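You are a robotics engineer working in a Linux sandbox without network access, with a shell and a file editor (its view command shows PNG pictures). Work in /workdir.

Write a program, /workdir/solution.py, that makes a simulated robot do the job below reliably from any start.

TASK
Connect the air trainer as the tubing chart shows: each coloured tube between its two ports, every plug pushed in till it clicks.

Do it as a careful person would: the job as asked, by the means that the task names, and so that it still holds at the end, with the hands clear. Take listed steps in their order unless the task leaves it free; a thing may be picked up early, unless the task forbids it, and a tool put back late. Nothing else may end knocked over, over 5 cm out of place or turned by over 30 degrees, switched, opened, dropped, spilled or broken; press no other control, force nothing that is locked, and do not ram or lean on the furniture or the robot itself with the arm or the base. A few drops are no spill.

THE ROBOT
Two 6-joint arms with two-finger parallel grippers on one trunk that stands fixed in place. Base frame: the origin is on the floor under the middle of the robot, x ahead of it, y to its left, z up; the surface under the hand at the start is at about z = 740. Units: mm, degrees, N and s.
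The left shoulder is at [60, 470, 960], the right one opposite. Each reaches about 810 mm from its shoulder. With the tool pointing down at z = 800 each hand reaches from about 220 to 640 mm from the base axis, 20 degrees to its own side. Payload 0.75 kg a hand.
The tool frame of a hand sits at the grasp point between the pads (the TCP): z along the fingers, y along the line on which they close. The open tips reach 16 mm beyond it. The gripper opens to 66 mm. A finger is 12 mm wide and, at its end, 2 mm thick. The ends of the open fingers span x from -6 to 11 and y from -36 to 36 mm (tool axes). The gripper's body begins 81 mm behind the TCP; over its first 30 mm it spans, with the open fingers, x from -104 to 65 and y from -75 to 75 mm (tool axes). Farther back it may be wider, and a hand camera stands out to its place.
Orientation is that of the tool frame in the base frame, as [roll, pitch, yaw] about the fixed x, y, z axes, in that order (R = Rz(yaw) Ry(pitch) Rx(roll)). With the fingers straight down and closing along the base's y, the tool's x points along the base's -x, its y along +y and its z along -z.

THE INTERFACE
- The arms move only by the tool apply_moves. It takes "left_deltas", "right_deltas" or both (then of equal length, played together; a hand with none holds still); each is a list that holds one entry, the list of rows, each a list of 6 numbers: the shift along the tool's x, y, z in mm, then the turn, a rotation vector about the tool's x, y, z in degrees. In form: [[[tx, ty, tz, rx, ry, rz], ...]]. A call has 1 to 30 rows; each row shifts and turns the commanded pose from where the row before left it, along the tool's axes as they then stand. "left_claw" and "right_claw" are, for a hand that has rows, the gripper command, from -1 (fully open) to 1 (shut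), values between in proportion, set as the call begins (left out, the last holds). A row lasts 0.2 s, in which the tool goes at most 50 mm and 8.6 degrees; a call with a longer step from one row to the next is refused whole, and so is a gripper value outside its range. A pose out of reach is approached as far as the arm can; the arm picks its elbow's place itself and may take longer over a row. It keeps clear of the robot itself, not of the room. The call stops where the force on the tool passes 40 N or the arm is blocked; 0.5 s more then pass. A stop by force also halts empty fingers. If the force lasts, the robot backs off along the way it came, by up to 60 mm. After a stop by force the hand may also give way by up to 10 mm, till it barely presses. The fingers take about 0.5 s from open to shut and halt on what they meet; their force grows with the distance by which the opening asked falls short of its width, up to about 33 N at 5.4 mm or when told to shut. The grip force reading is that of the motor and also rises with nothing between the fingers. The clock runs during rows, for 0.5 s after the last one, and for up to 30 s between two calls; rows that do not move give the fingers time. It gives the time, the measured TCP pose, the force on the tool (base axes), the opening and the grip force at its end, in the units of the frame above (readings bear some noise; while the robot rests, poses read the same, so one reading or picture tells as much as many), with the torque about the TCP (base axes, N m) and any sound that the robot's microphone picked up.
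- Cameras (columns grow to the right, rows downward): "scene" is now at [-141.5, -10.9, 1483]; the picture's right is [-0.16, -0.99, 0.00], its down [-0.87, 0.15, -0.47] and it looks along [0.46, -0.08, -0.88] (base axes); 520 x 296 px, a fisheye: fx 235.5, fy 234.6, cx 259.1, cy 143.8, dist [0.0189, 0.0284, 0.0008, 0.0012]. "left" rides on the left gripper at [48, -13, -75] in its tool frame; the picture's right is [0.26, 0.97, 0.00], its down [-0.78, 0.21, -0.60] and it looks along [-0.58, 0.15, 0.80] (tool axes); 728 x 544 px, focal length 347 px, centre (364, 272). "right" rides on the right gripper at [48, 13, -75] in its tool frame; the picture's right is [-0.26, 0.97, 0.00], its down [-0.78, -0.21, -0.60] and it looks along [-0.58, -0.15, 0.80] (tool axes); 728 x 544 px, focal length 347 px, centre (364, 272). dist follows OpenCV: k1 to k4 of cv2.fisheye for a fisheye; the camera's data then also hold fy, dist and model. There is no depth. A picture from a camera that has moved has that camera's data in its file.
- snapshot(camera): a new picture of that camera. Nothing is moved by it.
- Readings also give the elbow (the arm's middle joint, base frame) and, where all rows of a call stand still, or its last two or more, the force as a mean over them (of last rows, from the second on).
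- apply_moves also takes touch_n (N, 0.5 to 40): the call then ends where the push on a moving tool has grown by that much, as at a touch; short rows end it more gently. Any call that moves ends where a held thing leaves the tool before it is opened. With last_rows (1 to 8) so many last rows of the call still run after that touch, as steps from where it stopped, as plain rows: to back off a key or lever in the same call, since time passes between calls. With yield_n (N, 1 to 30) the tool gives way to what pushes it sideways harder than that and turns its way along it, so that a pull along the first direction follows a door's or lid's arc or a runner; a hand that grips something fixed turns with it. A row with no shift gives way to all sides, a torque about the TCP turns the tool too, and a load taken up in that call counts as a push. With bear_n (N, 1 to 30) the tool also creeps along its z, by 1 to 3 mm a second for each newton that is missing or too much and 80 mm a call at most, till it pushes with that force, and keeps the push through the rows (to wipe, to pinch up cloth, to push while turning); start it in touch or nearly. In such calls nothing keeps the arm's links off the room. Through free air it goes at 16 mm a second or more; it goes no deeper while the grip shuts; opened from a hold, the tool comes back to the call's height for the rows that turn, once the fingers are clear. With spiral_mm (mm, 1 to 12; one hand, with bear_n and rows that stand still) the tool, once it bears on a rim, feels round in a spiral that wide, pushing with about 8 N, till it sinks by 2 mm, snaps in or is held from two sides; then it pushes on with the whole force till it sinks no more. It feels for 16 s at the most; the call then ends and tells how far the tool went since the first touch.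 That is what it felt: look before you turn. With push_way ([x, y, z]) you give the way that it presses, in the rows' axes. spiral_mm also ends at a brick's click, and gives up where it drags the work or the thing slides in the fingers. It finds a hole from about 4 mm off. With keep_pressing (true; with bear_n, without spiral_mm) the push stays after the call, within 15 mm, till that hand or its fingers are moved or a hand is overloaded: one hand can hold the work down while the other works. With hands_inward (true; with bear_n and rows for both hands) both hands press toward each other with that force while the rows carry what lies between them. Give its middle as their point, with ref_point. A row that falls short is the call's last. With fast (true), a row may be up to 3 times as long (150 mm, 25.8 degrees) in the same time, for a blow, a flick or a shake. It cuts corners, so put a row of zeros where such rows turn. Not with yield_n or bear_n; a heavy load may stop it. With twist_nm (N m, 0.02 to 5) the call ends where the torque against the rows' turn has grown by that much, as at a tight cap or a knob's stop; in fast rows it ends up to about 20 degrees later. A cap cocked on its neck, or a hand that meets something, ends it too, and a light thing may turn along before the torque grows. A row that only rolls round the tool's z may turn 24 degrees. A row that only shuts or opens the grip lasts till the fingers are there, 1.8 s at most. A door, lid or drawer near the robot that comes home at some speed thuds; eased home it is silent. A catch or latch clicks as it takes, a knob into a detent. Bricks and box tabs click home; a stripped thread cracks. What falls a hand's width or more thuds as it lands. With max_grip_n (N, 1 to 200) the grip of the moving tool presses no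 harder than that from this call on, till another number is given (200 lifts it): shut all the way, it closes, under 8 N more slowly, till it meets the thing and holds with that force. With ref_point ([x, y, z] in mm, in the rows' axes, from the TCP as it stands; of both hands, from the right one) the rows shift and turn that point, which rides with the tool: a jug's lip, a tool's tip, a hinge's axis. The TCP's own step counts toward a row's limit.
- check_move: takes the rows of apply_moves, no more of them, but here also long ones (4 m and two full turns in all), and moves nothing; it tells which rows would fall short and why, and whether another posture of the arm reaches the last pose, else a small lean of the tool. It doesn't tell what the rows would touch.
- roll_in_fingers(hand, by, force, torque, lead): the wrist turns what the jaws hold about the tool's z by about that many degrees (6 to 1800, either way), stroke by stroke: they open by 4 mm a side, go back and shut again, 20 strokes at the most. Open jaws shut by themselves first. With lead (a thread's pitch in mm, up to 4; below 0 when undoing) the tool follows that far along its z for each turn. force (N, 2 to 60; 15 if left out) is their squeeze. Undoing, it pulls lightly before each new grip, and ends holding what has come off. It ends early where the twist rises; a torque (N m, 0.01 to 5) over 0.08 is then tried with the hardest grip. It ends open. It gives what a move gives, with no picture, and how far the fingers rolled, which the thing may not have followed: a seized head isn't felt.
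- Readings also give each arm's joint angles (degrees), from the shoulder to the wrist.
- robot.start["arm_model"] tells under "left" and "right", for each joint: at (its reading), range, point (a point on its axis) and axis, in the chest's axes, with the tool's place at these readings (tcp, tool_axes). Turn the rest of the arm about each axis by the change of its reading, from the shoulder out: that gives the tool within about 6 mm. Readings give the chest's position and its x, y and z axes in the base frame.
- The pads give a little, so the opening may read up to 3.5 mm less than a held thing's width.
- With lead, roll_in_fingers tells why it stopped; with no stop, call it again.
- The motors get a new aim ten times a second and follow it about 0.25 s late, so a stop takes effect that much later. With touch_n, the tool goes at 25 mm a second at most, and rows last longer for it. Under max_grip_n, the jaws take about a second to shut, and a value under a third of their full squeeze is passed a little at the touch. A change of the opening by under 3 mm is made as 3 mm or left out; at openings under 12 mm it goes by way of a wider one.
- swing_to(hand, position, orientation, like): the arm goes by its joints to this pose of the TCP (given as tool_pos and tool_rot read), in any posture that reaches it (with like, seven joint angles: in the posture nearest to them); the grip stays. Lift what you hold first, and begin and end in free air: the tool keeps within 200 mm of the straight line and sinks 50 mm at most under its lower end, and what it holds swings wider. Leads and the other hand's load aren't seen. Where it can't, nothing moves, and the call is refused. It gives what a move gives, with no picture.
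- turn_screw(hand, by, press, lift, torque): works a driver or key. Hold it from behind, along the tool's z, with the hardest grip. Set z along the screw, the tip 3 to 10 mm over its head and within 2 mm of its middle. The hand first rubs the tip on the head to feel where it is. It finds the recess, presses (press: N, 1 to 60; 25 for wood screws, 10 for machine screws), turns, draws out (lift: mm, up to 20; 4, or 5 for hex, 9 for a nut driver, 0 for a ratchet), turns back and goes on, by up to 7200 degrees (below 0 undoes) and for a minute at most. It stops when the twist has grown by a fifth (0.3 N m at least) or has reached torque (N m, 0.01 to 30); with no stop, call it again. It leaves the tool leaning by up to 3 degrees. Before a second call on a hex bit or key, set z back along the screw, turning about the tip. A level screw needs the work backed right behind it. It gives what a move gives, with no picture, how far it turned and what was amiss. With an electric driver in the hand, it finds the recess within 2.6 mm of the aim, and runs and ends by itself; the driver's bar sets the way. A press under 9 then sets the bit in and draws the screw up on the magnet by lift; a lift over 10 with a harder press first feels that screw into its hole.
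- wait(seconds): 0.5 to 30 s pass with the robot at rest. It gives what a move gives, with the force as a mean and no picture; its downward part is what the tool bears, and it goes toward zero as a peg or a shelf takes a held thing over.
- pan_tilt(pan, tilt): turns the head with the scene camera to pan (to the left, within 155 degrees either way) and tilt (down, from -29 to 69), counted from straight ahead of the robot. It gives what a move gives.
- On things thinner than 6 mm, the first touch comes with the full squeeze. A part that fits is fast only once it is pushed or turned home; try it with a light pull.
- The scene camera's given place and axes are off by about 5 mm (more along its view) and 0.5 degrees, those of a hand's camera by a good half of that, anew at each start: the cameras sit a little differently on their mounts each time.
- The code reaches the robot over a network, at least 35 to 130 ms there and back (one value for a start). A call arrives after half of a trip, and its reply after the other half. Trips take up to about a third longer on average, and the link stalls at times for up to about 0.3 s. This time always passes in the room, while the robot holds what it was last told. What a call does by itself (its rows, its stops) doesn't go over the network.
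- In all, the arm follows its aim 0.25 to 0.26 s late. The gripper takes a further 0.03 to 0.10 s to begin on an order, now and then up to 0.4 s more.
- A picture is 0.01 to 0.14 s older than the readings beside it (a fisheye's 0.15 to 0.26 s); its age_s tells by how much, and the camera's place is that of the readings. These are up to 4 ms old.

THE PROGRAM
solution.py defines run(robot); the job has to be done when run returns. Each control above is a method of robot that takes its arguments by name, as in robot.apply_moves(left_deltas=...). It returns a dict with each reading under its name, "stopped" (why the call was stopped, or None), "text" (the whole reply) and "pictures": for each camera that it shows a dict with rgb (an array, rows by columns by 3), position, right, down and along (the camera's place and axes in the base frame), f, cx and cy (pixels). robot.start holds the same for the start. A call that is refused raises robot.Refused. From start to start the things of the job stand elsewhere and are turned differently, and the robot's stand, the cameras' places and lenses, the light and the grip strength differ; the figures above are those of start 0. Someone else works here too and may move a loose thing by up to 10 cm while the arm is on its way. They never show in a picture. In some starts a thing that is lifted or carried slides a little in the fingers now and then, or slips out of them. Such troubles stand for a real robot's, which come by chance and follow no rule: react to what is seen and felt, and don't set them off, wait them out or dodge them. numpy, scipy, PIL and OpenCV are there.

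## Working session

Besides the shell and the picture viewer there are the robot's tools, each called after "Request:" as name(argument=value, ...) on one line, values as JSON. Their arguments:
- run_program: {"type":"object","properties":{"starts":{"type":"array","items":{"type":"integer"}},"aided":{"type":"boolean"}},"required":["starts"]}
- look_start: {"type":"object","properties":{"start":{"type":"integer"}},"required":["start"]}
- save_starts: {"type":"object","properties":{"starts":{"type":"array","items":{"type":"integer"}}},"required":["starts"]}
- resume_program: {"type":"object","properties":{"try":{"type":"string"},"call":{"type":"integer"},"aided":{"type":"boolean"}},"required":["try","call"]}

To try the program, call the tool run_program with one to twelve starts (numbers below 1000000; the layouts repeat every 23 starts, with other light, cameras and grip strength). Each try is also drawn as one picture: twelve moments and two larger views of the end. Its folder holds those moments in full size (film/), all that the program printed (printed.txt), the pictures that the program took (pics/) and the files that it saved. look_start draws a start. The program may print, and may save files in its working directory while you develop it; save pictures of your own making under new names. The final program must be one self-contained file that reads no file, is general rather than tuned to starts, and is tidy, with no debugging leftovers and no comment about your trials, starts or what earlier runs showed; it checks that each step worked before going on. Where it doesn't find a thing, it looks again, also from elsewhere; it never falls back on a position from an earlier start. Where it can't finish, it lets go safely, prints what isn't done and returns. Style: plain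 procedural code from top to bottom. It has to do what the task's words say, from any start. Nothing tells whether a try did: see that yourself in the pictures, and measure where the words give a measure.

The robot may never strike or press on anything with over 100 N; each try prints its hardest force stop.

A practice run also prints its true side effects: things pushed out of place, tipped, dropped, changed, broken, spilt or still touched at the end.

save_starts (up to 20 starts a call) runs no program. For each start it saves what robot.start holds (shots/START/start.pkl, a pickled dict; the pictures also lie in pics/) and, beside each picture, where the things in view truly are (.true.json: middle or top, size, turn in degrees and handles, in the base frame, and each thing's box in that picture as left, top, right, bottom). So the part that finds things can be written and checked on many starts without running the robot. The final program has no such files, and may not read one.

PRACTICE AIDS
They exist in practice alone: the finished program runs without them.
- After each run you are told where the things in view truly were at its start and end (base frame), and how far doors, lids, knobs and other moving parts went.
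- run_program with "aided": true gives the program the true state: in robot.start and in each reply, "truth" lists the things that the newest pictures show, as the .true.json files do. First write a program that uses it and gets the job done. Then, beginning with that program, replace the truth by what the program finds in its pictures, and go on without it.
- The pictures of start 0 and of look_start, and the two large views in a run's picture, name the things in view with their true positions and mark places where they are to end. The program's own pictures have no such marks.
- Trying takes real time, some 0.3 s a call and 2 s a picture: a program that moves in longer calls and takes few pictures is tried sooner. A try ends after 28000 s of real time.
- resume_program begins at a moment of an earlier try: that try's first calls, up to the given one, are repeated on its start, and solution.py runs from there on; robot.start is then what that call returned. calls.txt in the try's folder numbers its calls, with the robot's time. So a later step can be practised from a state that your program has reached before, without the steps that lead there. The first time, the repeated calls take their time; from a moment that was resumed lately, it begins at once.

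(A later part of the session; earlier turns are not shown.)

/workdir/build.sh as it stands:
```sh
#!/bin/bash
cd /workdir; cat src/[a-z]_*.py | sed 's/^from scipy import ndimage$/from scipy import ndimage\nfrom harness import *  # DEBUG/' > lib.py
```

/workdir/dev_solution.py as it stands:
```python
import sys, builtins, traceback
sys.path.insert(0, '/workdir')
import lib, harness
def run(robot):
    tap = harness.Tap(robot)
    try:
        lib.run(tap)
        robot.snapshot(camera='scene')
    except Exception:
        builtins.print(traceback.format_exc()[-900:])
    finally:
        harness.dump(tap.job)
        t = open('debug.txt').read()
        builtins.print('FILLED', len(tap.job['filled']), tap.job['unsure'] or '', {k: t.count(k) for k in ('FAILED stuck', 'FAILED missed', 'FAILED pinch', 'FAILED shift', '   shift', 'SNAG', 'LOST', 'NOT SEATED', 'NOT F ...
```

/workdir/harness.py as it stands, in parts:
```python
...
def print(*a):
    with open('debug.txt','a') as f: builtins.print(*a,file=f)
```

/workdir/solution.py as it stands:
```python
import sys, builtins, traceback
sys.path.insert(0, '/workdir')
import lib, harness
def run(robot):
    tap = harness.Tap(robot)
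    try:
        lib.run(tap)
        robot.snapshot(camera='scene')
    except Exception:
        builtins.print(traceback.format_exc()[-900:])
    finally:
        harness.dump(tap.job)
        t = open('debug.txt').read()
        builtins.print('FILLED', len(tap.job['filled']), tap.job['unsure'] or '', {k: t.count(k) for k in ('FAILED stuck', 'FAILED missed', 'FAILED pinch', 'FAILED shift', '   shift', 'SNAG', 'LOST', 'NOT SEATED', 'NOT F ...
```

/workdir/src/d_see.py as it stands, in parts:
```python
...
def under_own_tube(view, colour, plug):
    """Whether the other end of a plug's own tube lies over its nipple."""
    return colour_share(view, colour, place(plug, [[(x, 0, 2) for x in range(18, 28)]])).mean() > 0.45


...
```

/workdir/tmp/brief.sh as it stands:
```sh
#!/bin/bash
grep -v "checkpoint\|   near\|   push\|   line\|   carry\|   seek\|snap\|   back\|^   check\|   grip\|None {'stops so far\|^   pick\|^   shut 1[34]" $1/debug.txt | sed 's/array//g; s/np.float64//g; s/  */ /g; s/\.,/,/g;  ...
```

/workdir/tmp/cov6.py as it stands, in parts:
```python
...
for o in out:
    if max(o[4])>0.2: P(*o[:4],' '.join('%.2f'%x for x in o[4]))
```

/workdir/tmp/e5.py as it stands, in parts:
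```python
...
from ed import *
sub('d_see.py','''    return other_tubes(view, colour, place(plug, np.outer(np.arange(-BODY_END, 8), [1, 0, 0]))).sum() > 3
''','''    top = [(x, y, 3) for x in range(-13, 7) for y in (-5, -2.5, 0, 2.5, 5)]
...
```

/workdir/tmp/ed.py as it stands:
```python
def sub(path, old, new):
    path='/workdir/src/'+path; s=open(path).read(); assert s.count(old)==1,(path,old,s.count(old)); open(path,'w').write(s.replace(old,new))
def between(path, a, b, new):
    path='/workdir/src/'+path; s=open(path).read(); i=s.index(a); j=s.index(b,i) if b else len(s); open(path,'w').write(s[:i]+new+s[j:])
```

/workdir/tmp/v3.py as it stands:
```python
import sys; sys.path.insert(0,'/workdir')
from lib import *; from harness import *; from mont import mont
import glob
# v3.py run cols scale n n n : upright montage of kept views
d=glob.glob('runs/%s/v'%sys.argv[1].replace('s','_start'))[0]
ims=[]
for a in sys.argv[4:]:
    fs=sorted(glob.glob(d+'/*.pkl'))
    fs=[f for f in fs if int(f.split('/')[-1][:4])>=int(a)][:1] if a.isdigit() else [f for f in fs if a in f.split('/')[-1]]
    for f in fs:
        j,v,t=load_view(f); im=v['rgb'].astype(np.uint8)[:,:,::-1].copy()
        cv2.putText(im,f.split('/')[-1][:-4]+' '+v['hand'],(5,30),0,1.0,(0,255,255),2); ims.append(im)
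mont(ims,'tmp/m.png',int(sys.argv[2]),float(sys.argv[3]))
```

View /workdir/tmp/m.png

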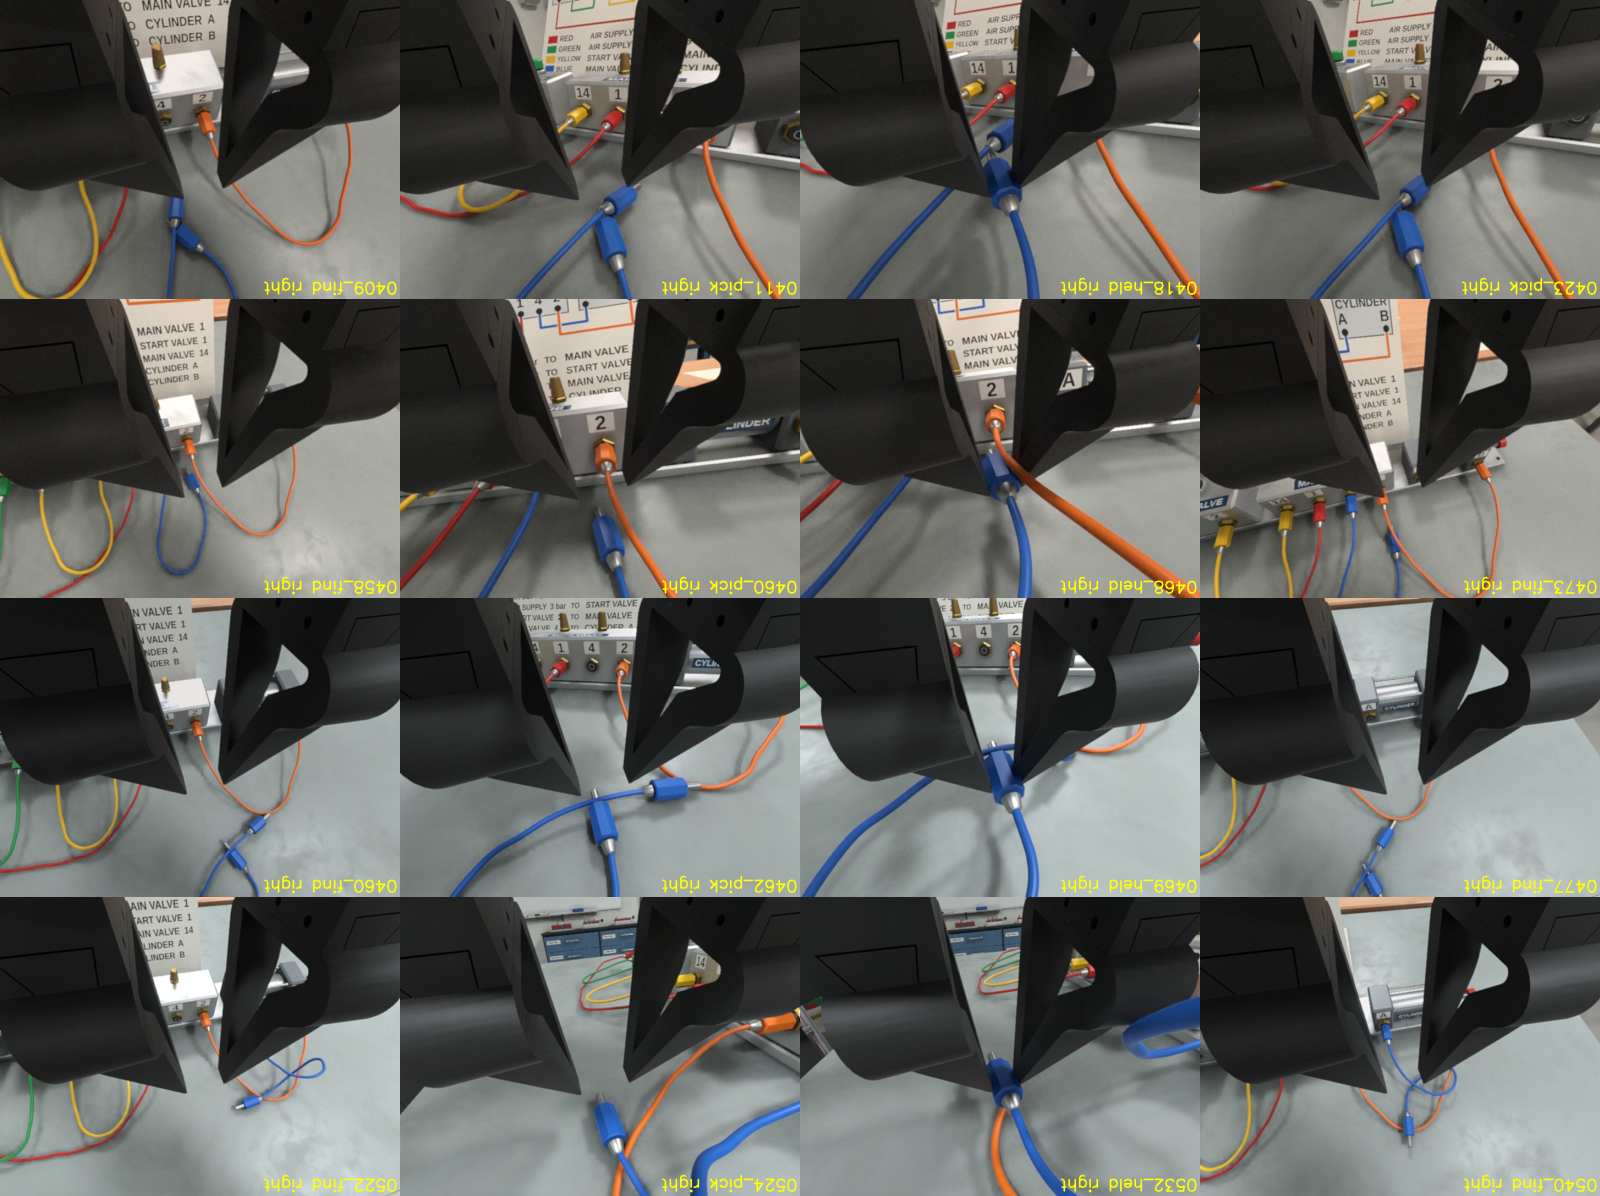

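```bash
cd /workdir && sed -i 's/feats=\[colour_share.*/s=colour_share(v,colour,place(plug,[[(x,0,2) for x in range(16,28)]]))[0]; feats=[s[4:].max(),s[2:].max(),s.max()]/; s/if max(o\[4\])>0.2: P/if o[4][1]>0.6: P/' tmp/cov6.py; python3 tmp/cov6.py 031 033 037 041 042 043
```

```text
523 {'in': 480, 'missed': 21, 'stuck': 22}
nipple side
031s15 483 blue in 0.98 0.98 0.98
033s33 336 yellow in 0.17 0.65 0.97
041s55 406 blue in 1.00 1.00 1.00
041s56 409 blue in 0.99 1.00 1.00
042s49 474 blue stuck 0.97 0.98 0.98
043s56 411 blue stuck 0.98 1.00 1.00
043s56 423 blue stuck 0.99 0.99 0.99
```

```bash
cd /workdir && python3 - <<'E'
import sys; sys.path.insert(0,'tmp')
from ed import *
sub('d_see.py','for x in range(18, 28)]])).mean() > 0.45','for x in range(20, 28)]])).max() > 0.8')
E
./build.sh; cp dev_solution.py solution.py
```

```text
(no output)
```

Request:
run_program(starts=[58,59,60,61,62,63,64,65,66,67,68,72])

```text
start 58: the program ran to its end; ended at 560 s after 482 calls; force stops 0; side effects: none; picture: runs/044_start58/film.png
truly, at the start (base frame, mm): red link tube middle [293.0, 46.0, 743.0]; red tube plug middle [420.0, 125.0, 747.0], turned -88.0 degrees; red tube plug middle [424.0, -25.0, 747.0], turned -88.0 degrees; green link tube middle [328.0, 190.0, 743.0]; green tube plug middle [404.0, 246.0, 747.0], turned -74.0 degrees; green tube plug middle [423.0, 181.0, 747.0], turned -74.0 degrees; yellow link tube middle [293.0, -332.0, 743.0]; yellow tube plug middle [365.0, -270.0, 747.0], turned -70.0 degrees; yellow tube plug middle [388.0, -334.0, 747.0], turned -70.0 degrees; blue link tube middle [366.0, 403.0, 743.0]; blue tube plug middle [465.0, 391.0, 747.0], turned -117.0 degrees; blue tube plug middle [434.0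, 330.0, 747.0], turned -117.0 degrees; orange link tube middle [304.0, -207.0, 743.0]; orange tube plug middle [387.0, -132.0, 747.0], turned -66.0 degrees; orange tube plug middle [415.0, -194.0, 747.0], turned -66.0 degrees; start valve button middle [567.0, 113.0, 830.0], slid to -0.0 (shut 0.0, open 5.0)
truly, at the end (base frame, mm): red link tube middle [403.0, 116.0, 757.0]; red tube plug middle [509.0, 272.0, 780.0], turned -90.0 degrees; green link tube middle [422.0, 178.0, 766.0]; green tube plug middle [509.0, 218.0, 780.0], turned -91.0 degrees; green tube plug middle [509.0, 138.0, 780.0], turned -90.0 degrees; yellow link tube middle [422.0, 49.0, 769.0]; yellow tube plug middle [509.0, 87.0, 780.0], turned -90.0 degrees; yellow tube plug middle [509.0, 9.0, 780.0], turned -90.0 degrees; blue link tube middle [419.0, -142.0, 764.0]; blue tube plug middle [509.0, -197.0, 780.0], turned -90.0 degrees; orange link tube middle [412.0, -216.0, 761.0]; orange tube plug middle [509.0, -303.0, 780.0], turned -90.0 degrees
truly, parts that move: start valve button slides from 0 (shut) to 5 (open) mm: -0 at the start, -0 to -0 on the way, -0 at the end
FILLED 10  {'   shift': 2, 'SIDESTEP': 1}

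start 59: the program ran to its end; ended at 581 s after 472 calls; force stops 0; side effects: none; picture: runs/044_start59/film.png
truly, at the start (base frame, mm): red link tube middle [259.0, 57.0, 743.0]; red tube plug middle [397.0, 115.0, 747.0], turned -97.0 degrees; red tube plug middle [377.0, -34.0, 747.0], turned -97.0 degrees; green link tube middle [338.0, 197.0, 743.0]; green tube plug middle [402.0, 268.0, 747.0], turned -63.0 degrees; green tube plug middle [433.0, 207.0, 747.0], turned -63.0 degrees; yellow link tube middle [271.0, -262.0, 743.0]; yellow tube plug middle [344.0, -203.0, 747.0], turned -72.0 degrees; yellow tube plug middle [365.0, -267.0, 747.0], turned -72.0 degrees; blue link tube middle [352.0, 311.0, 743.0]; blue tube plug middle [413.0, 390.0, 747.0], turned -57.0 degrees; blue tube plug middle [449.0, 333.0, 747.0], turned -57.0 degrees; orange link tube middle [363.0, -104.0, 743.0]; orange tube plug middle [449.0, -33.0, 747.0], turned -68.0 degrees; orange tube plug middle [475.0, -95.0, 747.0], turned -68.0 degrees; start valve button middle [567.0, 163.0, 830.0], slid to -0.0 (shut 0.0, open 5.0)
truly, at the end (base frame, mm): red link tube middle [458.0, 143.0, 766.0]; red tube plug middle [509.0, 322.0, 780.0], turned -90.0 degrees; red tube plug middle [509.0, 13.0, 780.0], turned -90.0 degrees; green link tube middle [422.0, 228.0, 767.0]; green tube plug middle [509.0, 268.0, 780.0], turned -90.0 degrees; green tube plug middle [509.0, 188.0, 780.0], turned -90.0 degrees; yellow link tube middle [422.0, 100.0, 771.0]; yellow tube plug middle [509.0, 137.0, 780.0], turned -90.0 degrees; yellow tube plug middle [509.0, 59.0, 780.0], turned -91.0 degrees; blue link tube middle [420.0, -95.0, 762.0]; blue tube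 plug middle [509.0, -33.0, 780.0], turned -89.0 degrees; orange link tube middle [412.0, -167.0, 760.0]; orange tube plug middle [509.0, -253.0, 780.0], turned -90.0 degrees
truly, parts that move: start valve button slides from 0 (shut) to 5 (open) mm: -0 at the start, -0 to -0 on the way, -0 at the end
FILLED 10  {'   shift': 2}

start 60: the program ran to its end; ended at 571 s after 499 calls; force stops 0; side effects: none; picture: runs/044_start60/film.png
truly, at the start (base frame, mm): red link tube middle [300.0, 29.0, 743.0]; red tube plug middle [449.0, 41.0, 747.0], turned -115.0 degrees; red tube plug middle [385.0, -94.0, 747.0], turned -115.0 degrees; green link tube middle [359.0, 210.0, 743.0]; green tube plug middle [446.0, 247.0, 747.0], turned -87.0 degrees; green tube plug middle [449.0, 180.0, 747.0], turned -87.0 degrees; yellow link tube middle [370.0, -351.0, 743.0]; blue link tube middle [335.0, 320.0, 743.0]; blue tube plug middle [430.0, 351.0, 747.0], turned -92.0 degrees; blue tube plug middle [428.0, 283.0, 747.0], turned -92.0 degrees; orange link tube middle [347.0, -150.0, 743.0]; orange tube plug middle [451.0, -109.0, 747.0], turned -86.0 degrees; orange tube plug middle [456.0, -177.0, 747.0], turned -86.0 degrees; start valve button middle [567.0, 113.0, 830.0], slid to -0.0 (shut 0.0, open 5.0)
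truly, at the end (base frame, mm): red link tube middle [402.0, 117.0, 757.0]; red tube plug middle [509.0, 272.0, 780.0], turned -90.0 degrees; green link tube middle [422.0, 179.0, 767.0]; green tube plug middle [509.0, 218.0, 780.0], turned -91.0 degrees; green tube plug middle [509.0, 138.0, 780.0], turned -90.0 degrees; yellow link tube middle [423.0, 49.0, 767.0]; yellow tube plug middle [509.0, 87.0, 780.0], turned -91.0 degrees; yellow tube plug middle [509.0, 9.0, 780.0], turned -90.0 degrees; blue link tube middle [421.0, -144.0, 762.0]; blue tube plug middle [510.0, -197.0, 780.0], turned -90.0 degrees; orange link tube middle [412.0, -216.0, 760.0]; orange tube plug middle [510.0, -303.0, 780.0], turned -90.0 degrees
truly, parts that move: start valve button slides from 0 (shut) to 5 (open) mm: -0 at the start, -0 to -0 on the way, -0 at the end
FILLED 10  {'FAILED stuck': 1, 'FAILED missed': 1, '   shift': 2, 'LOST': 1}

start 61: the program ran to its end; ended at 603 s after 509 calls; force stops 0; side effects: none; picture: runs/044_start61/film.png
truly, at the start (base frame, mm): red link tube middle [276.0, -49.0, 743.0]; red tube plug middle [390.0, 48.0, 747.0], turned -79.0 degrees; red tube plug middle [417.0, -99.0, 747.0], turned -79.0 degrees; green link tube middle [335.0, 148.0, 743.0]; green tube plug middle [398.0, 220.0, 747.0], turned -62.0 degrees; green tube plug middle [429.0, 159.0, 747.0], turned -62.0 degrees; yellow link tube middle [340.0, -288.0, 743.0]; yellow tube plug middle [434.0, -271.0, 747.0], turned -101.0 degrees; yellow tube plug middle [421.0, -338.0, 747.0], turned -101.0 degrees; blue link tube middle [395.0, 381.0, 743.0]; blue tube plug middle [492.0, 403.0, 747.0], turned -97.0 degrees; blue tube plug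 middle [484.0, 336.0, 747.0], turned -97.0 degrees; orange link tube middle [362.0, -176.0, 743.0]; orange tube plug middle [469.0, -147.0, 747.0], turned -93.0 degrees; orange tube plug middle [466.0, -215.0, 747.0], turned -93.0 degrees; start valve button middle [567.0, 113.0, 830.0], slid to -0.0 (shut 0.0, open 5.0)
truly, at the end (base frame, mm): red link tube middle [402.0, 117.0, 757.0]; red tube plug middle [509.0, 272.0, 780.0], turned -90.0 degrees; green link tube middle [422.0, 178.0, 767.0]; green tube plug middle [509.0, 218.0, 780.0], turned -90.0 degrees; green tube plug middle [509.0, 138.0, 780.0], turned -90.0 degrees; yellow link tube middle [422.0, 49.0, 770.0]; yellow tube plug middle [509.0, 87.0, 780.0], turned -90.0 degrees; yellow tube plug middle [509.0, 9.0, 780.0], turned -91.0 degrees; blue link tube middle [428.0, -142.0, 775.0]; blue tube plug middle [509.0, -197.0, 780.0], turned -90.0 degrees; orange link tube middle [413.0, -215.0, 759.0]; orange tube plug middle [509.0, -303.0, 780.0], turned -90.0 degrees
truly, parts that move: start valve button slides from 0 (shut) to 5 (open) mm: -0 at the start, -0 to -0 on the way, -0 at the end
FILLED 10  {'   shift': 3, '   draw': 1}

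start 62: the program ran to its end; ended at 574 s after 482 calls; force stops 0; side effects: none; picture: runs/044_start62/film.png
truly, at the start (base frame, mm): red link tube middle [321.0, 65.0, 743.0]; red tube plug middle [446.0, 148.0, 747.0], turned -87.0 degrees; red tube plug middle [455.0, -2.0, 747.0], turned -87.0 degrees; green link tube middle [363.0, 266.0, 743.0]; green tube plug middle [451.0, 299.0, 747.0], turned -90.0 degrees; green tube plug middle [451.0, 231.0, 747.0], turned -90.0 degrees; yellow link tube middle [265.0, -205.0, 743.0]; yellow tube plug middle [362.0, -210.0, 747.0], turned -112.0 degrees; yellow tube plug middle [332.0, -272.0, 747.0], turned -114.0 degrees; blue link tube middle [329.0, 392.0, 743.0]; blue tube plug middle [415.0, 443.0, 747.0], turned -79.0 degrees; blue tube plug middle [427.0, 376.0, 747.0], turned -79.0 degrees; orange link tube middle [273.0, -114.0, 743.0]; orange tube plug middle [374.0, -70.0, 747.0], turned -80.0 degrees; orange tube plug middle [384.0, -136.0, 747.0], turned -90.0 degrees
truly, at the end (base frame, mm): red link tube middle [403.0, 166.0, 757.0]; red tube plug middle [509.0, 322.0, 780.0], turned -89.0 degrees; red tube plug middle [509.0, 13.0, 780.0], turned -90.0 degrees; green link tube middle [422.0, 228.0, 767.0]; green tube plug middle [509.0, 268.0, 780.0], turned -90.0 degrees; green tube plug middle [509.0, 188.0, 780.0], turned -90.0 degrees; yellow link tube middle [423.0, 102.0, 767.0]; yellow tube plug middle [509.0, 137.0, 780.0], turned -91.0 degrees; yellow tube plug middle [509.0, 59.0, 780.0], turned -90.0 degrees; blue link tube middle [420.0, -83.0, 766.0]; blue tube plug middle [509.0, -33.0, 780.0], turned -90.0 degrees; blue tube plug middle [509.0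, -147.0, 780.0], turned -90.0 degrees; orange link tube middle [412.0, -167.0, 760.0]; orange tube plug middle [509.0, -79.0, 780.0], turned -90.0 degrees; orange tube plug middle [509.0, -253.0, 780.0], turned -90.0 degrees
truly, parts that move: start valve button slides from 0 (shut) to 5 (open) mm: -0 at the start, -0 to -0 on the way, -0 at the end
FILLED 10  {'   shift': 2, '   draw': 1}

start 63: the program ran to its end; ended at 727 s after 640 calls; force stops 0; side effects: none; picture: runs/044_start63/film.png
truly, at the start (base frame, mm): red link tube middle [279.0, 132.0, 743.0]; red tube plug middle [418.0, 187.0, 747.0], turned -98.0 degrees; red tube plug middle [396.0, 39.0, 747.0], turned -98.0 degrees; green link tube middle [242.0, 301.0, 743.0]; green tube plug middle [336.0, 304.0, 747.0], turned -110.0 degrees; green tube plug middle [314.0, 239.0, 747.0], turned -110.0 degrees; yellow link tube middle [275.0, -198.0, 745.0]; yellow tube plug middle [357.0, -154.0, 748.0], turned -82.0 degrees; yellow tube plug middle [369.0, -217.0, 747.0], turned -84.0 degrees; blue link tube middle [306.0, 439.0, 743.0]; blue tube plug middle [387.0, 497.0, 747.0], turned -74.0 degrees; blue tube plug middle [406.0, 432.0, 747.0], turned -74.0 degrees; orange link tube middle [302.0, -125.0, 743.0]; orange tube plug middle [380.0, -45.0, 747.0], turned -60.0 degrees; orange tube plug middle [413.0, -105.0, 747.0], turned -63.0 degrees; tubing chart middle [695.0, 128.0, 873.0], turned -94.0 degrees
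truly, at the end (base frame, mm): red link tube middle [352.0, 220.0, 758.0]; red tube plug middle [459.0, 63.0, 780.0], turned -91.0 degrees; green link tube middle [372.0, 278.0, 767.0]; green tube plug middle [459.0, 318.0, 780.0], turned -90.0 degrees; green tube plug middle [459.0, 238.0, 780.0], turned -90.0 degrees; yellow link tube middle [382.0, 154.0, 772.0]; yellow tube plug middle [459.0, 187.0, 780.0], turned 90.0 degrees; yellow tube plug middle [459.0, 109.0, 780.0], turned -91.0 degrees; blue link tube middle [377.0, -53.0, 773.0]; blue tube plug middle [459.0, 17.0, 780.0], turned -88.0 degrees; blue tube plug middle [459.0, -97.0, 780.0], turned 89.0 degrees; orange link tube middle [362.0, -117.0, 760.0]; orange tube plug middle [459.0, -29.0, 780.0], turned -90.0 degrees; orange tube plug middle [459.0, -203.0, 780.0], turned -90.0 degrees
truly, parts that move: start valve button slides from 0 (shut) to 5 (open) mm: -0 at the start, -0 to -0 on the way, -0 at the end
FILLED 10  {'FAILED pinch': 2, '   shift': 5, 'SNAG': 1, '   draw': 2, 'RETAKE': 1}

start 64: the program ran to its end; ended at 542 s after 474 calls; force stops 0; side effects: none; picture: runs/044_start64/film.png
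truly, at the start (base frame, mm): red link tube middle [264.0, 134.0, 743.0]; red tube plug middle [406.0, 179.0, 747.0], turned -103.0 degrees; red tube plug middle [373.0, 33.0, 747.0], turned -103.0 degrees; green link tube middle [384.0, 307.0, 745.0]; green tube plug middle [478.0, 306.0, 748.0], turned -113.0 degrees; green tube plug middle [455.0, 243.0, 747.0], turned -110.0 degrees; yellow link tube middle [235.0, -84.0, 745.0]; yellow tube plug middle [328.0, -73.0, 747.0], turned -103.0 degrees; yellow tube plug middle [314.0, -135.0, 747.0], turned -103.0 degrees; blue link tube middle [330.0, 373.0, 744.0]; blue tube plug middle [405.0, 442.0, 747.0], turned -68.0 degrees; blue tube plug middle [425.0, 381.0, 748.0], turned -61.0 degrees; orange link tube middle [294.0, -48.0, 743.0]; orange tube plug middle [406.0, -56.0, 747.0], turned -112.0 degrees; orange tube plug middle [379.0, -119.0, 747.0], turned -111.0 degrees; start valve button middle [567.0, 213.0, 830.0], slid to -0.0 (shut 0.0, open 5.0)
truly, at the end (base frame, mm): red link tube middle [402.0, 218.0, 758.0]; red tube plug middle [509.0, 63.0, 780.0], turned -90.0 degrees; green link tube middle [423.0, 279.0, 764.0]; green tube plug middle [509.0, 318.0, 780.0], turned -90.0 degrees; green tube plug middle [509.0, 238.0, 780.0], turned -90.0 degrees; yellow link tube middle [422.0, 148.0, 769.0]; yellow tube plug middle [509.0, 187.0, 780.0], turned -91.0 degrees; yellow tube plug middle [509.0, 109.0, 780.0], turned -90.0 degrees; blue link tube middle [419.0, -40.0, 768.0]; blue tube plug middle [509.0, 17.0, 780.0], turned -90.0 degrees; blue tube plug middle [509.0, -97.0, 780.0], turned -90.0 degrees; orange link tube middle [412.0, -115.0, 760.0]; orange tube plug middle [509.0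, -29.0, 780.0], turned -89.0 degrees; orange tube plug middle [509.0, -203.0, 780.0], turned -90.0 degrees; start valve button middle [567.0, 213.0, 830.0], slid to -0.0 (shut 0.0, open 5.0)
truly, parts that move: start valve button slides from 0 (shut) to 5 (open) mm: -0 at the start, -0 to -0 on the way, -0 at the end
FILLED 10  {'   shift': 2, 'RETAKE': 1}

start 65: the program ran to its end; ended at 576 s after 473 calls; force stops 0; side effects: none; picture: runs/044_start65/film.png
truly, at the start (base frame, mm): red link tube middle [312.0, 17.0, 743.0]; red tube plug middle [474.0, 39.0, 747.0], turned -124.0 degrees; red tube plug middle [390.0, -85.0, 747.0], turned -124.0 degrees; green link tube middle [295.0, 109.0, 743.0]; green tube plug middle [364.0, 174.0, 747.0], turned -68.0 degrees; green tube plug middle [390.0, 111.0, 747.0], turned -68.0 degrees; yellow link tube middle [369.0, -385.0, 743.0]; yellow tube plug middle [462.0, -369.0, 747.0], turned -101.0 degrees; yellow tube plug middle [449.0, -436.0, 747.0], turned -101.0 degrees; blue link tube middle [385.0, 164.0, 743.0]; blue tube plug middle [474.0, 209.0, 747.0], turned -83.0 degrees; blue tube plug middle [482.0, 141.0, 747.0], turned -83.0 degrees; orange link tube middle [301.0, -271.0, 743.0]; orange tube plug middle [380.0, -192.0, 747.0], turned -63.0 degrees; orange tube plug middle [412.0, -252.0, 747.0], turned -63.0 degrees; start valve button middle [567.0, 63.0, 830.0], slid to -0.0 (shut 0.0, open 5.0)
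truly, at the end (base frame, mm): red link tube middle [405.0, 56.0, 757.0]; red tube plug middle [509.0, 222.0, 780.0], turned -90.0 degrees; green link tube middle [422.0, 129.0, 767.0]; green tube plug middle [509.0, 168.0, 780.0], turned -90.0 degrees; green tube plug middle [509.0, 88.0, 780.0], turned -90.0 degrees; yellow link tube middle [422.0, -2.0, 770.0]; yellow tube plug middle [509.0, 37.0, 780.0], turned -90.0 degrees; yellow tube plug middle [509.0, -41.0, 780.0], turned -90.0 degrees; blue link tube middle [419.0, -191.0, 768.0]; blue tube plug middle [509.0, -247.0, 780.0], turned -90.0 degrees; orange link tube middle [412.0, -266.0, 761.0]; orange tube plug middle [510.0, -179.0, 780.0], turned -90.0 degrees; orange tube plug middle [510.0, -353.0, 780.0], turned -90.0 degrees
truly, parts that move: start valve button slides from 0 (shut) to 5 (open) mm: -0 at the start, -0 to -0 on the way, -0 at the end
FILLED 10  {'   shift': 2, 'SIDESTEP': 1, 'RETAKE': 1}

start 66: the program ran to its end; ended at 559 s after 482 calls; force stops 0; side effects: none; picture: runs/044_start66/film.png
truly, at the start (base frame, mm): red link tube middle [291.0, 89.0, 743.0]; red tube plug middle [440.0, 96.0, 747.0], turned -117.0 degrees; red tube plug middle [371.0, -37.0, 747.0], turned -117.0 degrees; green link tube middle [298.0, 170.0, 745.0]; green tube plug middle [379.0, 220.0, 747.0], turned -78.0 degrees; green tube plug middle [392.0, 154.0, 748.0], turned -79.0 degrees; yellow link tube middle [263.0, -225.0, 743.0]; yellow tube plug middle [354.0, -247.0, 747.0], turned -123.0 degrees; yellow tube plug middle [324.0, -295.0, 747.0], turned -119.0 degrees; blue link tube middle [260.0, 244.0, 743.0]; blue tube plug middle [320.0, 324.0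, 747.0], turned -57.0 degrees; blue tube plug middle [357.0, 268.0, 747.0], turned -57.0 degrees; orange link tube middle [347.0, -178.0, 743.0]; orange tube plug middle [463.0, -167.0, 747.0], turned -102.0 degrees; orange tube plug middle [440.0, -233.0, 747.0], turned -99.0 degrees; start valve button middle [567.0, 113.0, 830.0], slid to -0.0 (shut 0.0, open 5.0)
truly, at the end (base frame, mm): red link tube middle [403.0, 117.0, 757.0]; red tube plug middle [509.0, 272.0, 780.0], turned -90.0 degrees; green link tube middle [422.0, 178.0, 767.0]; green tube plug middle [509.0, 218.0, 780.0], turned -90.0 degrees; green tube plug middle [509.0, 138.0, 780.0], turned -90.0 degrees; yellow link tube middle [423.0, 50.0, 764.0]; yellow tube plug middle [509.0, 87.0, 780.0], turned -91.0 degrees; yellow tube plug middle [509.0, 9.0, 780.0], turned -90.0 degrees; blue link tube middle [418.0, -140.0, 773.0]; blue tube plug middle [509.0, -197.0, 780.0], turned 90.0 degrees; orange link tube middle [412.0, -216.0, 761.0]; orange tube plug middle [509.0, -303.0, 780.0], turned -90.0 degrees
truly, parts that move: start valve button slides from 0 (shut) to 5 (open) mm: -0 at the start, -0 to -0 on the way, -0 at the end
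FILLED 10  {'   shift': 2, 'SIDESTEP': 2, 'RETAKE': 1}

start 67: the program ran to its end; ended at 575 s after 489 calls; force stops 0; side effects: none; picture: runs/044_start67/film.png
truly, at the start (base frame, mm): red link tube middle [308.0, 202.0, 743.0]; red tube plug middle [468.0, 245.0, 747.0], turned -119.0 degrees; red tube plug middle [395.0, 114.0, 747.0], turned -119.0 degrees; green link tube middle [274.0, 285.0, 743.0]; green tube plug middle [337.0, 356.0, 747.0], turned -62.0 degrees; green tube plug middle [368.0, 296.0, 747.0], turned -62.0 degrees; yellow link tube middle [391.0, -218.0, 743.0]; yellow tube plug middle [462.0, -155.0, 747.0], turned -70.0 degrees; yellow tube plug middle [486.0, -219.0, 747.0], turned -70.0 degrees; blue link tube middle [321.0, 507.0, 743.0]; blue tube plug middle [419.0, 490.0, 747.0], turned -120.0 degrees; blue tube plug middle [385.0, 431.0, 747.0], turned -120.0 degrees; orange link tube middle [351.0, 63.0, 743.0]; orange tube plug middle [459.0, 34.0, 747.0], turned -122.0 degrees; orange tube plug middle [422.0, -23.0, 747.0], turned -122.0 degrees; start valve button middle [567.0, 263.0, 830.0], slid to -0.0 (shut 0.0, open 5.0)
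truly, at the end (base frame, mm): red link tube middle [406.0, 254.0, 757.0]; red tube plug middle [509.0, 113.0, 780.0], turned -90.0 degrees; green link tube middle [422.0, 329.0, 767.0]; green tube plug middle [509.0, 368.0, 780.0], turned -90.0 degrees; green tube plug middle [509.0, 288.0, 780.0], turned -90.0 degrees; yellow link tube middle [422.0, 199.0, 769.0]; yellow tube plug middle [509.0, 237.0, 780.0], turned -90.0 degrees; yellow tube plug middle [509.0, 159.0, 780.0], turned -90.0 degrees; blue link tube middle [418.0, 11.0, 771.0]; blue tube plug middle [509.0, 67.0, 780.0], turned -91.0 degrees; blue tube plug middle [510.0, -47.0, 780.0], turned -90.0 degrees; orange link tube middle [412.0, -66.0, 760.0]; orange tube plug middle [509.0, 21.0, 780.0], turned -89.0 degrees; start valve button middle [567.0, 263.0, 830.0], slid to -0.0 (shut 0.0, open 5.0)
truly, parts that move: start valve button slides from 0 (shut) to 5 (open) mm: -0 at the start, -0 to -0 on the way, -0 at the end
FILLED 10  {'FAILED stuck': 1, '   shift': 2}

start 68: the program ran to its end; ended at 565 s after 475 calls; force stops 0; side effects: none; picture: runs/044_start68/film.png
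truly, at the start (base frame, mm): red link tube middle [285.0, 154.0, 743.0]; red tube plug middle [431.0, 185.0, 747.0], turned -108.0 degrees; red tube plug middle [385.0, 42.0, 747.0], turned -108.0 degrees; green link tube middle [286.0, 186.0, 744.0]; green tube plug middle [372.0, 230.0, 748.0], turned -82.0 degrees; green tube plug middle [377.0, 163.0, 747.0], turned -83.0 degrees; yellow link tube middle [256.0, -72.0, 743.0]; yellow tube plug middle [351.0, -74.0, 747.0], turned -112.0 degrees; yellow tube plug middle [326.0, -137.0, 747.0], turned -112.0 degrees; blue link tube middle [364.0, 396.0, 743.0]; blue tube plug middle [443.0, 458.0, 747.0], turned -72.0 degrees; blue tube plug middle [464.0, 393.0, 747.0], turned -72.0 degrees; orange link tube middle [346.0, -40.0, 744.0]; orange tube plug middle [457.0, -21.0, 747.0], turned -102.0 degrees; orange tube plug middle [443.0, -88.0, 747.0], turned -102.0 degrees; start valve button middle [567.0, 213.0, 830.0], slid to -0.0 (shut 0.0, open 5.0)
truly, at the end (base frame, mm): red link tube middle [402.0, 217.0, 757.0]; red tube plug middle [509.0, 63.0, 780.0], turned -90.0 degrees; green link tube middle [422.0, 278.0, 767.0]; green tube plug middle [509.0, 318.0, 780.0], turned -90.0 degrees; green tube plug middle [509.0, 238.0, 780.0], turned -90.0 degrees; yellow link tube middle [422.0, 149.0, 767.0]; yellow tube plug middle [509.0, 187.0, 780.0], turned -90.0 degrees; yellow tube plug middle [509.0, 109.0, 780.0], turned -90.0 degrees; blue link tube middle [419.0, -40.0, 767.0]; blue tube plug middle [509.0, 17.0, 780.0], turned -90.0 degrees; blue tube plug middle [509.0, -97.0, 780.0], turned -90.0 degrees; orange link tube middle [413.0, -120.0, 759.0]; orange tube plug middle [509.0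, -29.0, 780.0], turned -89.0 degrees; orange tube plug middle [509.0, -203.0, 780.0], turned -90.0 degrees
truly, parts that move: start valve button slides from 0 (shut) to 5 (open) mm: -0 at the start, -0 to -0 on the way, -0 at the end
FILLED 10  {'   shift': 2}

start 72: the program ran to its end; ended at 663 s after 574 calls; force stops 0; side effects: none; picture: runs/044_start72/film.png
truly, at the start (base frame, mm): red link tube middle [374.0, -135.0, 743.0]; red tube plug middle [449.0, -6.0, 747.0], turned -60.0 degrees; red tube plug middle [523.0, -136.0, 747.0], turned -60.0 degrees; green link tube middle [372.0, 172.0, 743.0]; green tube plug middle [466.0, 184.0, 747.0], turned -104.0 degrees; green tube plug middle [450.0, 117.0, 747.0], turned -104.0 degrees; yellow link tube middle [307.0, -350.0, 743.0]; yellow tube plug middle [383.0, -293.0, 747.0], turned -74.0 degrees; yellow tube plug middle [401.0, -358.0, 747.0], turned -74.0 degrees; blue link tube middle [274.0, 235.0, 743.0]; blue tube plug middle [358.0, 289.0, 747.0], turned -77.0 degrees; blue tube plug middle [373.0, 223.0, 747.0], turned -77.0 degrees; orange link tube middle [414.0, -296.0, 743.0]; orange tube plug middle [509.0, -237.0, 747.0], turned -76.0 degrees; orange tube plug middle [526.0, -303.0, 747.0], turned -76.0 degrees; start valve button middle [617.0, 63.0, 830.0], slid to -0.0 (shut 0.0, open 5.0)
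truly, at the end (base frame, mm): red link tube middle [452.0, 67.0, 757.0]; red tube plug middle [559.0, 222.0, 780.0], turned -90.0 degrees; green link tube middle [472.0, 128.0, 767.0]; green tube plug middle [559.0, 168.0, 780.0], turned -90.0 degrees; green tube plug middle [559.0, 88.0, 780.0], turned -90.0 degrees; yellow link tube middle [472.0, -3.0, 773.0]; yellow tube plug middle [559.0, 37.0, 780.0], turned -90.0 degrees; yellow tube plug middle [559.0, -41.0, 780.0], turned -90.0 degrees; blue link tube middle [478.0, -189.0, 780.0]; orange link tube middle [462.0, -266.0, 761.0]; orange tube plug middle [559.0, -179.0, 780.0], turned -90.0 degrees
truly, parts that move: start valve button slides from 0 (shut) to 5 (open) mm: -0 at the start, -0 to -0 on the way, -0 at the end
FILLED 10  {'FAILED missed': 1, 'FAILED pinch': 1, '   shift': 4, 'back 0': 1}
```

```bash
cd /workdir && for s in 60 63 72; do echo == $s; tmp/brief.sh runs/044_start$s | grep -v "traced\|aside\|^green\|^trainer"; done; grep -h "   check" runs/044_start*/debug.txt | grep -v "^   check \[.\] " | python3 -c "
import sys,re
for l in sys.stdin:
    p,d=re.match(r'   check (\[.*?\]) (\{.*\})',l).groups(); p=eval(p); d=eval(d)
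    if any(d[k] is None or d[k]<13.8 for k in p): print(l.strip())"; python3 tmp/v3.py 044s59 3 0.6 check
```

```text
== 60
orange call 104 [[ 453, -181, 749], 2, 9, [ 450, -113, 750], 3, 7] [False, 0.5, 9, 'right', 21]
 FAILED missed
orange call 127 [[ 440, -307, 754], -20, 9, [ 449, -118, 752], 32, 7] [False, 1.0, 9, 'right', 13]
orange call 157 [[ 449, -120, 749], 42, 7] [False, 0.4, 7, 'right', 21]
red call 188 [[451, 39, 748], -25, 0, [384, -96, 749], -25, 5] [False, 0.0, 0, 'left', 21]
red call 230 [[384, -90, 752], -66, 5] [False, 0.5, 5, 'right', 21]
yellow call 262 [[ 457, -328, 752], -5, 3, [ 450, -394, 752], -6, 4] [False, 25.1, 4, 'right', 13]
 shift right whole 136 [ 314.8 -344.8 744.2] 82 8 cost 0.3 to [453.6 43.7 741.2]
 shut 2.6 miss [ 0.6 1. -0. 0.3 -0.3 -0.1]
yellow call 295 [[424, 24, 749], 16, 4, [419, 94, 749], 8, 3] [False, 1.5, 4, 'left', 28]
yellow call 334 [[426, 108, 750], 37, 3] [False, 0.0, 3, 'left', 21]
blue call 368 [[432, 280, 752], -3, 8, [435, 348, 750], -2, 6] []
 shift left whole 136 [286.5 309. 744.2] 291 -21 cost 0.1 to [438.6 -84. 741.2]
 shut 2.6 miss [-0. -0.2 -0.2 -0.1 0.1 -0.1]
blue call 402 [[ 412, -133, 749], -5, 8, [ 424, -104, 748], -30, 6] [False, 0.0, 8, 'right', 21]
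 [call 412] stopped in row 1 right hand: the held thing left the tool 
 LOST
 FAILED stuck
blue call 416 [[ 401, -132, 751], -9, 8, [ 421, -104, 750], -30, 6] [False, 0.8, 8, 'right', 28]
blue call 454 [[ 427, -107, 748], 18, 6] [False, 0.0, 6, 'right', 21]
All five tubes are connected.
== 63
orange call 118 [[ 417, -102, 750], 27, 9, [383, -42, 748], 30, 7] [False, 0.0, 9, 'right', 21]
orange call 155 [[384, -43, 747], 43, 7] [False, 0.0, 7, 'right', 21]
red call 194 [[419, 192, 750], -8, 0, [399, 44, 747], -8, 5] [False, 1.1, 0, 'left', 21]
red call 230 [[398, 47, 747], -45, 5] [False, 0.0, 5, 'left', 21]
yellow call 264 [[ 357, -152, 748], 11, 3, [ 375, -213, 748], 11, 4] []
 shift right whole 136 [ 230.1 -213.6 743. ] -72 -18 cost 2.1 to [402.2 153.6 740. ]
 FAILED pinch
yellow call 281 [[ 357, -152, 747], 12, 3, [ 374, -213, 750], 11, 4] []
 shift right near 64 [ 273.6 -169.2 743. ] 16 29 cost 12.1 to [387.2 192.6 740. ]
 shut 2.1 miss [-0.8 0.4 1. -0.4 0.1 0.2]
yellow call 319 [[327, 184, 749], 86, 3, [371, 52, 748], -52, 4] [False, 0.6, 3, 'left', 21]
 RETAKE
yellow call 374 [[368, 99, 747], -62, 4] [True, 1.0, 4, 'left', 13]
 draw left 16 [351.6 131.9 743. ] 294 cost 15.5 to [313.5 173.1 15. ]
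 shut 2.1 miss [-1.2 1.5 0.4 0.4 0.3 -0.2]
 haul [340.4 143.1 768.7] lag 8.0 [ 6.3 -5.7 -1.6]
 haul [327.6 156.7 769.6] lag 21.6 [ 15.2 -13.1 -1.9]
 SNAG
yellow call 396 [[367, 107, 747], -60, 4] [True, 1.0, 4, 'left', 13]
 draw left 108 [346.1 227.3 760. ] 317 cost -13.4 to [370.2 191.4 15. ]
 shut 1.8 miss [ 0.6 0.6 0. 0.1 -0. -0.1]
yellow call 441 [[358, 80, 749], -63, 4] [False, 0.9, 4, 'left', 21]
blue call 474 [[403, 435, 751], 17, 8, [384, 500, 749], 16, 6] [False, 17.4, 8, 'left', 28]
 shift left whole 136 [256.8 414.8 743. ] 301 -31 cost 1.4 to [402.2 25.7 740. ]
 FAILED pinch
blue call 485 [[404, 435, 749], 16, 8, [384, 500, 751], 16, 6] [False, 17.6, 8, 'left', 28]
 shift left near 64 [322.8 410.7 743. ] 17 -62 cost 12.3 to [402.1 -91.3 740. ]
 shut 2.7 miss [-2.2 0.2 0.6 0.1 0.6 0.1]
blue call 525 [[342, -85, 749], -83, 8, [420, 75, 746], 48, 6] [False, 0.5, 8, 'right', 21]
 shift right near 64 [326.5 -4.8 743. ] 140 -5 cost 12.1 to [402.1 -91.2 740. ]
 shut 1.8 miss [ 1. 0.9 0.5 -0.1 -0. -0.1]
blue call 557 [[351, -77, 749], -74, 8, [432, 54, 746], 34, 6] [False, 0.0, 8, 'right', 21]
blue call 596 [[412, 25, 748], 51, 6] [False, 0.6, 6, 'right', 21]
All five tubes are connected.
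== 72
orange call 108 [[ 505, -243, 749], 14, 7, [ 521, -309, 751], 13, 9] [False, 0.7, 7, 'right', 21]
orange call 139 [[ 527, -315, 749], -12, 9] [False, 0.4, 9, 'right', 21]
red call 179 [[449, -12, 748], 29, 0, [ 521, -144, 748], 29, 5] [False, 21.7, 5, 'right', 13]
red call 210 [[448, -12, 749], 6, 0] [False, 3.7, 0, 'left', 28]
yellow call 255 [[ 426, -289, 750], -2, 3, [ 398, -363, 748], -4, 4] [False, 26.6, 4, 'right', 13]
 shift right whole 136 [ 277.7 -297.6 743.8] 64 26 cost 0.3 to [502. -9.1 740.8]
 shut 2.4 miss [ 0.5 0.3 0.5 0.2 -0.2 0.2]
yellow call 285 [[472, -39, 748], 5, 4, [468, 33, 749], 1, 3] [False, 1.4, 4, 'right', 28]
yellow call 318 [[476, 43, 749], 28, 3] [False, 7.6, 3, 'left', 28]
blue call 368 [[376, 217, 749], 12, 8, [362, 283, 748], 12, 6] []
 shift left whole 128 [232.6 200.7 743.8] 313 -43 cost 1.9 to [ 447.2 -136.5 740.8]
 FAILED pinch
blue call 381 [[376, 218, 752], 12, 8, [361, 284, 749], 12, 6] []
 shift left whole 112 [246.9 193.1 743.8] 349 -79 cost 2.9 to [ 447.2 -116.5 740.8]
 shut 2.2 miss [-0.2 0.6 -0. 0.3 -0. -0.3]
blue call 415 [[ 346, -210, 748], -49, 6, [ 331, -235, 747], -82, 8] [False, 0.0, 6, 'right', 21]
blue call 451 [[ 382, -203, 749], -150, 8] []
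 shift right near 64 [ 455.8 -161.4 743.7] 35 100 cost 0.1 to [ 487.3 -253.4 740.7]
 shut 2.0 miss [-1.2 -1.3 0.6 -0.4 0.4 0.2]
blue call 476 [[ 471, -241, 750], -19, 8] [False, 0.0, 8, 'right', 21]
 FAILED missed
blue call 530 [[ 478, -250, 753], -12, 8] [False, 1.0, 8, 'right', 13]
All five tubes are connected.
check [4, 5, 6, 7] {3: 14.8, 4: None, 5: 14.6, 6: 16.1, 7: 14.8, 8: 15.3}
```

View /workdir/tmp/m.png

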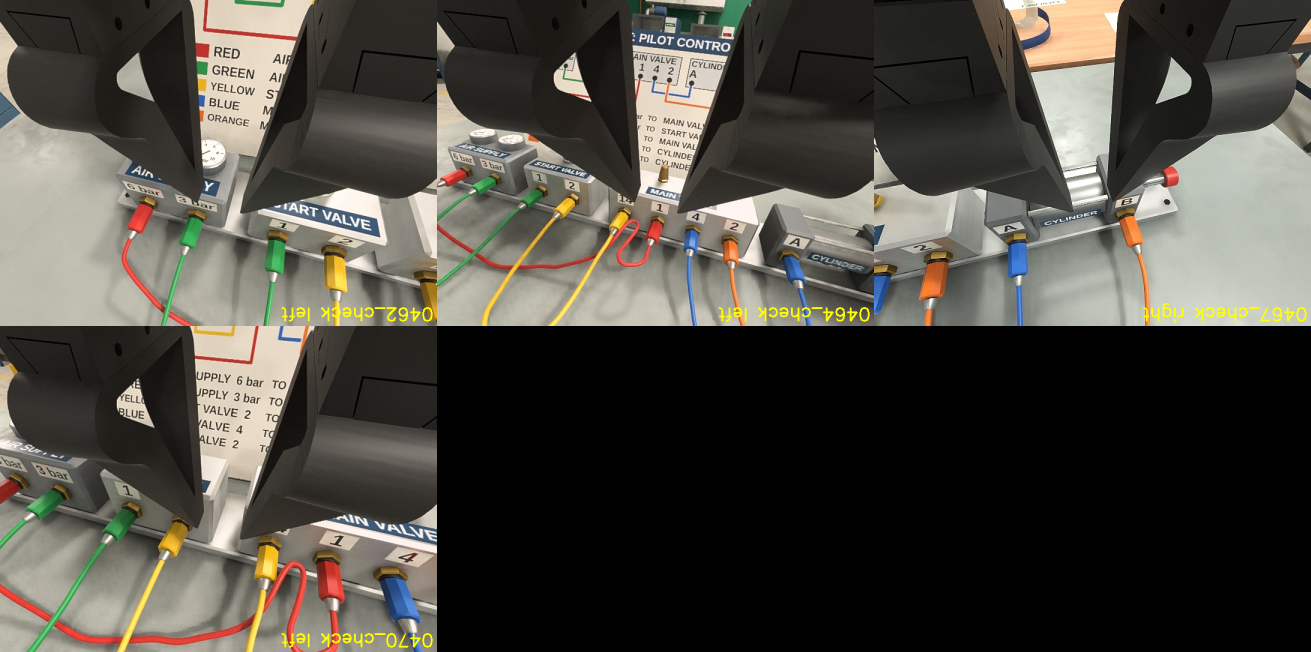

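```bash
cd /workdir && cat build.sh final.sh && wc -l src/*.py && ls runs | tail -5
```

```text
#!/bin/bash
cd /workdir; cat src/[a-z]_*.py | sed 's/^from scipy import ndimage$/from scipy import ndimage\nfrom harness import *  # DEBUG/' > lib.py
#!/bin/bash
# Writes the self-contained program to final_solution.py
cd /workdir; cat src/[a-z]_*.py | grep -v '# DEBUG$' > final_solution.py; python3 -m py_compile final_solution.py && wc -l final_solution.py
   66 src/a_head.py
  178 src/b_geom.py
  106 src/c_move.py
  483 src/d_see.py
   99 src/e_survey.py
  230 src/f_plan.py
  416 src/g_act.py
  180 src/h_job.py
 1758 total
044_start65
044_start66
044_start67
044_start68
044_start72
```

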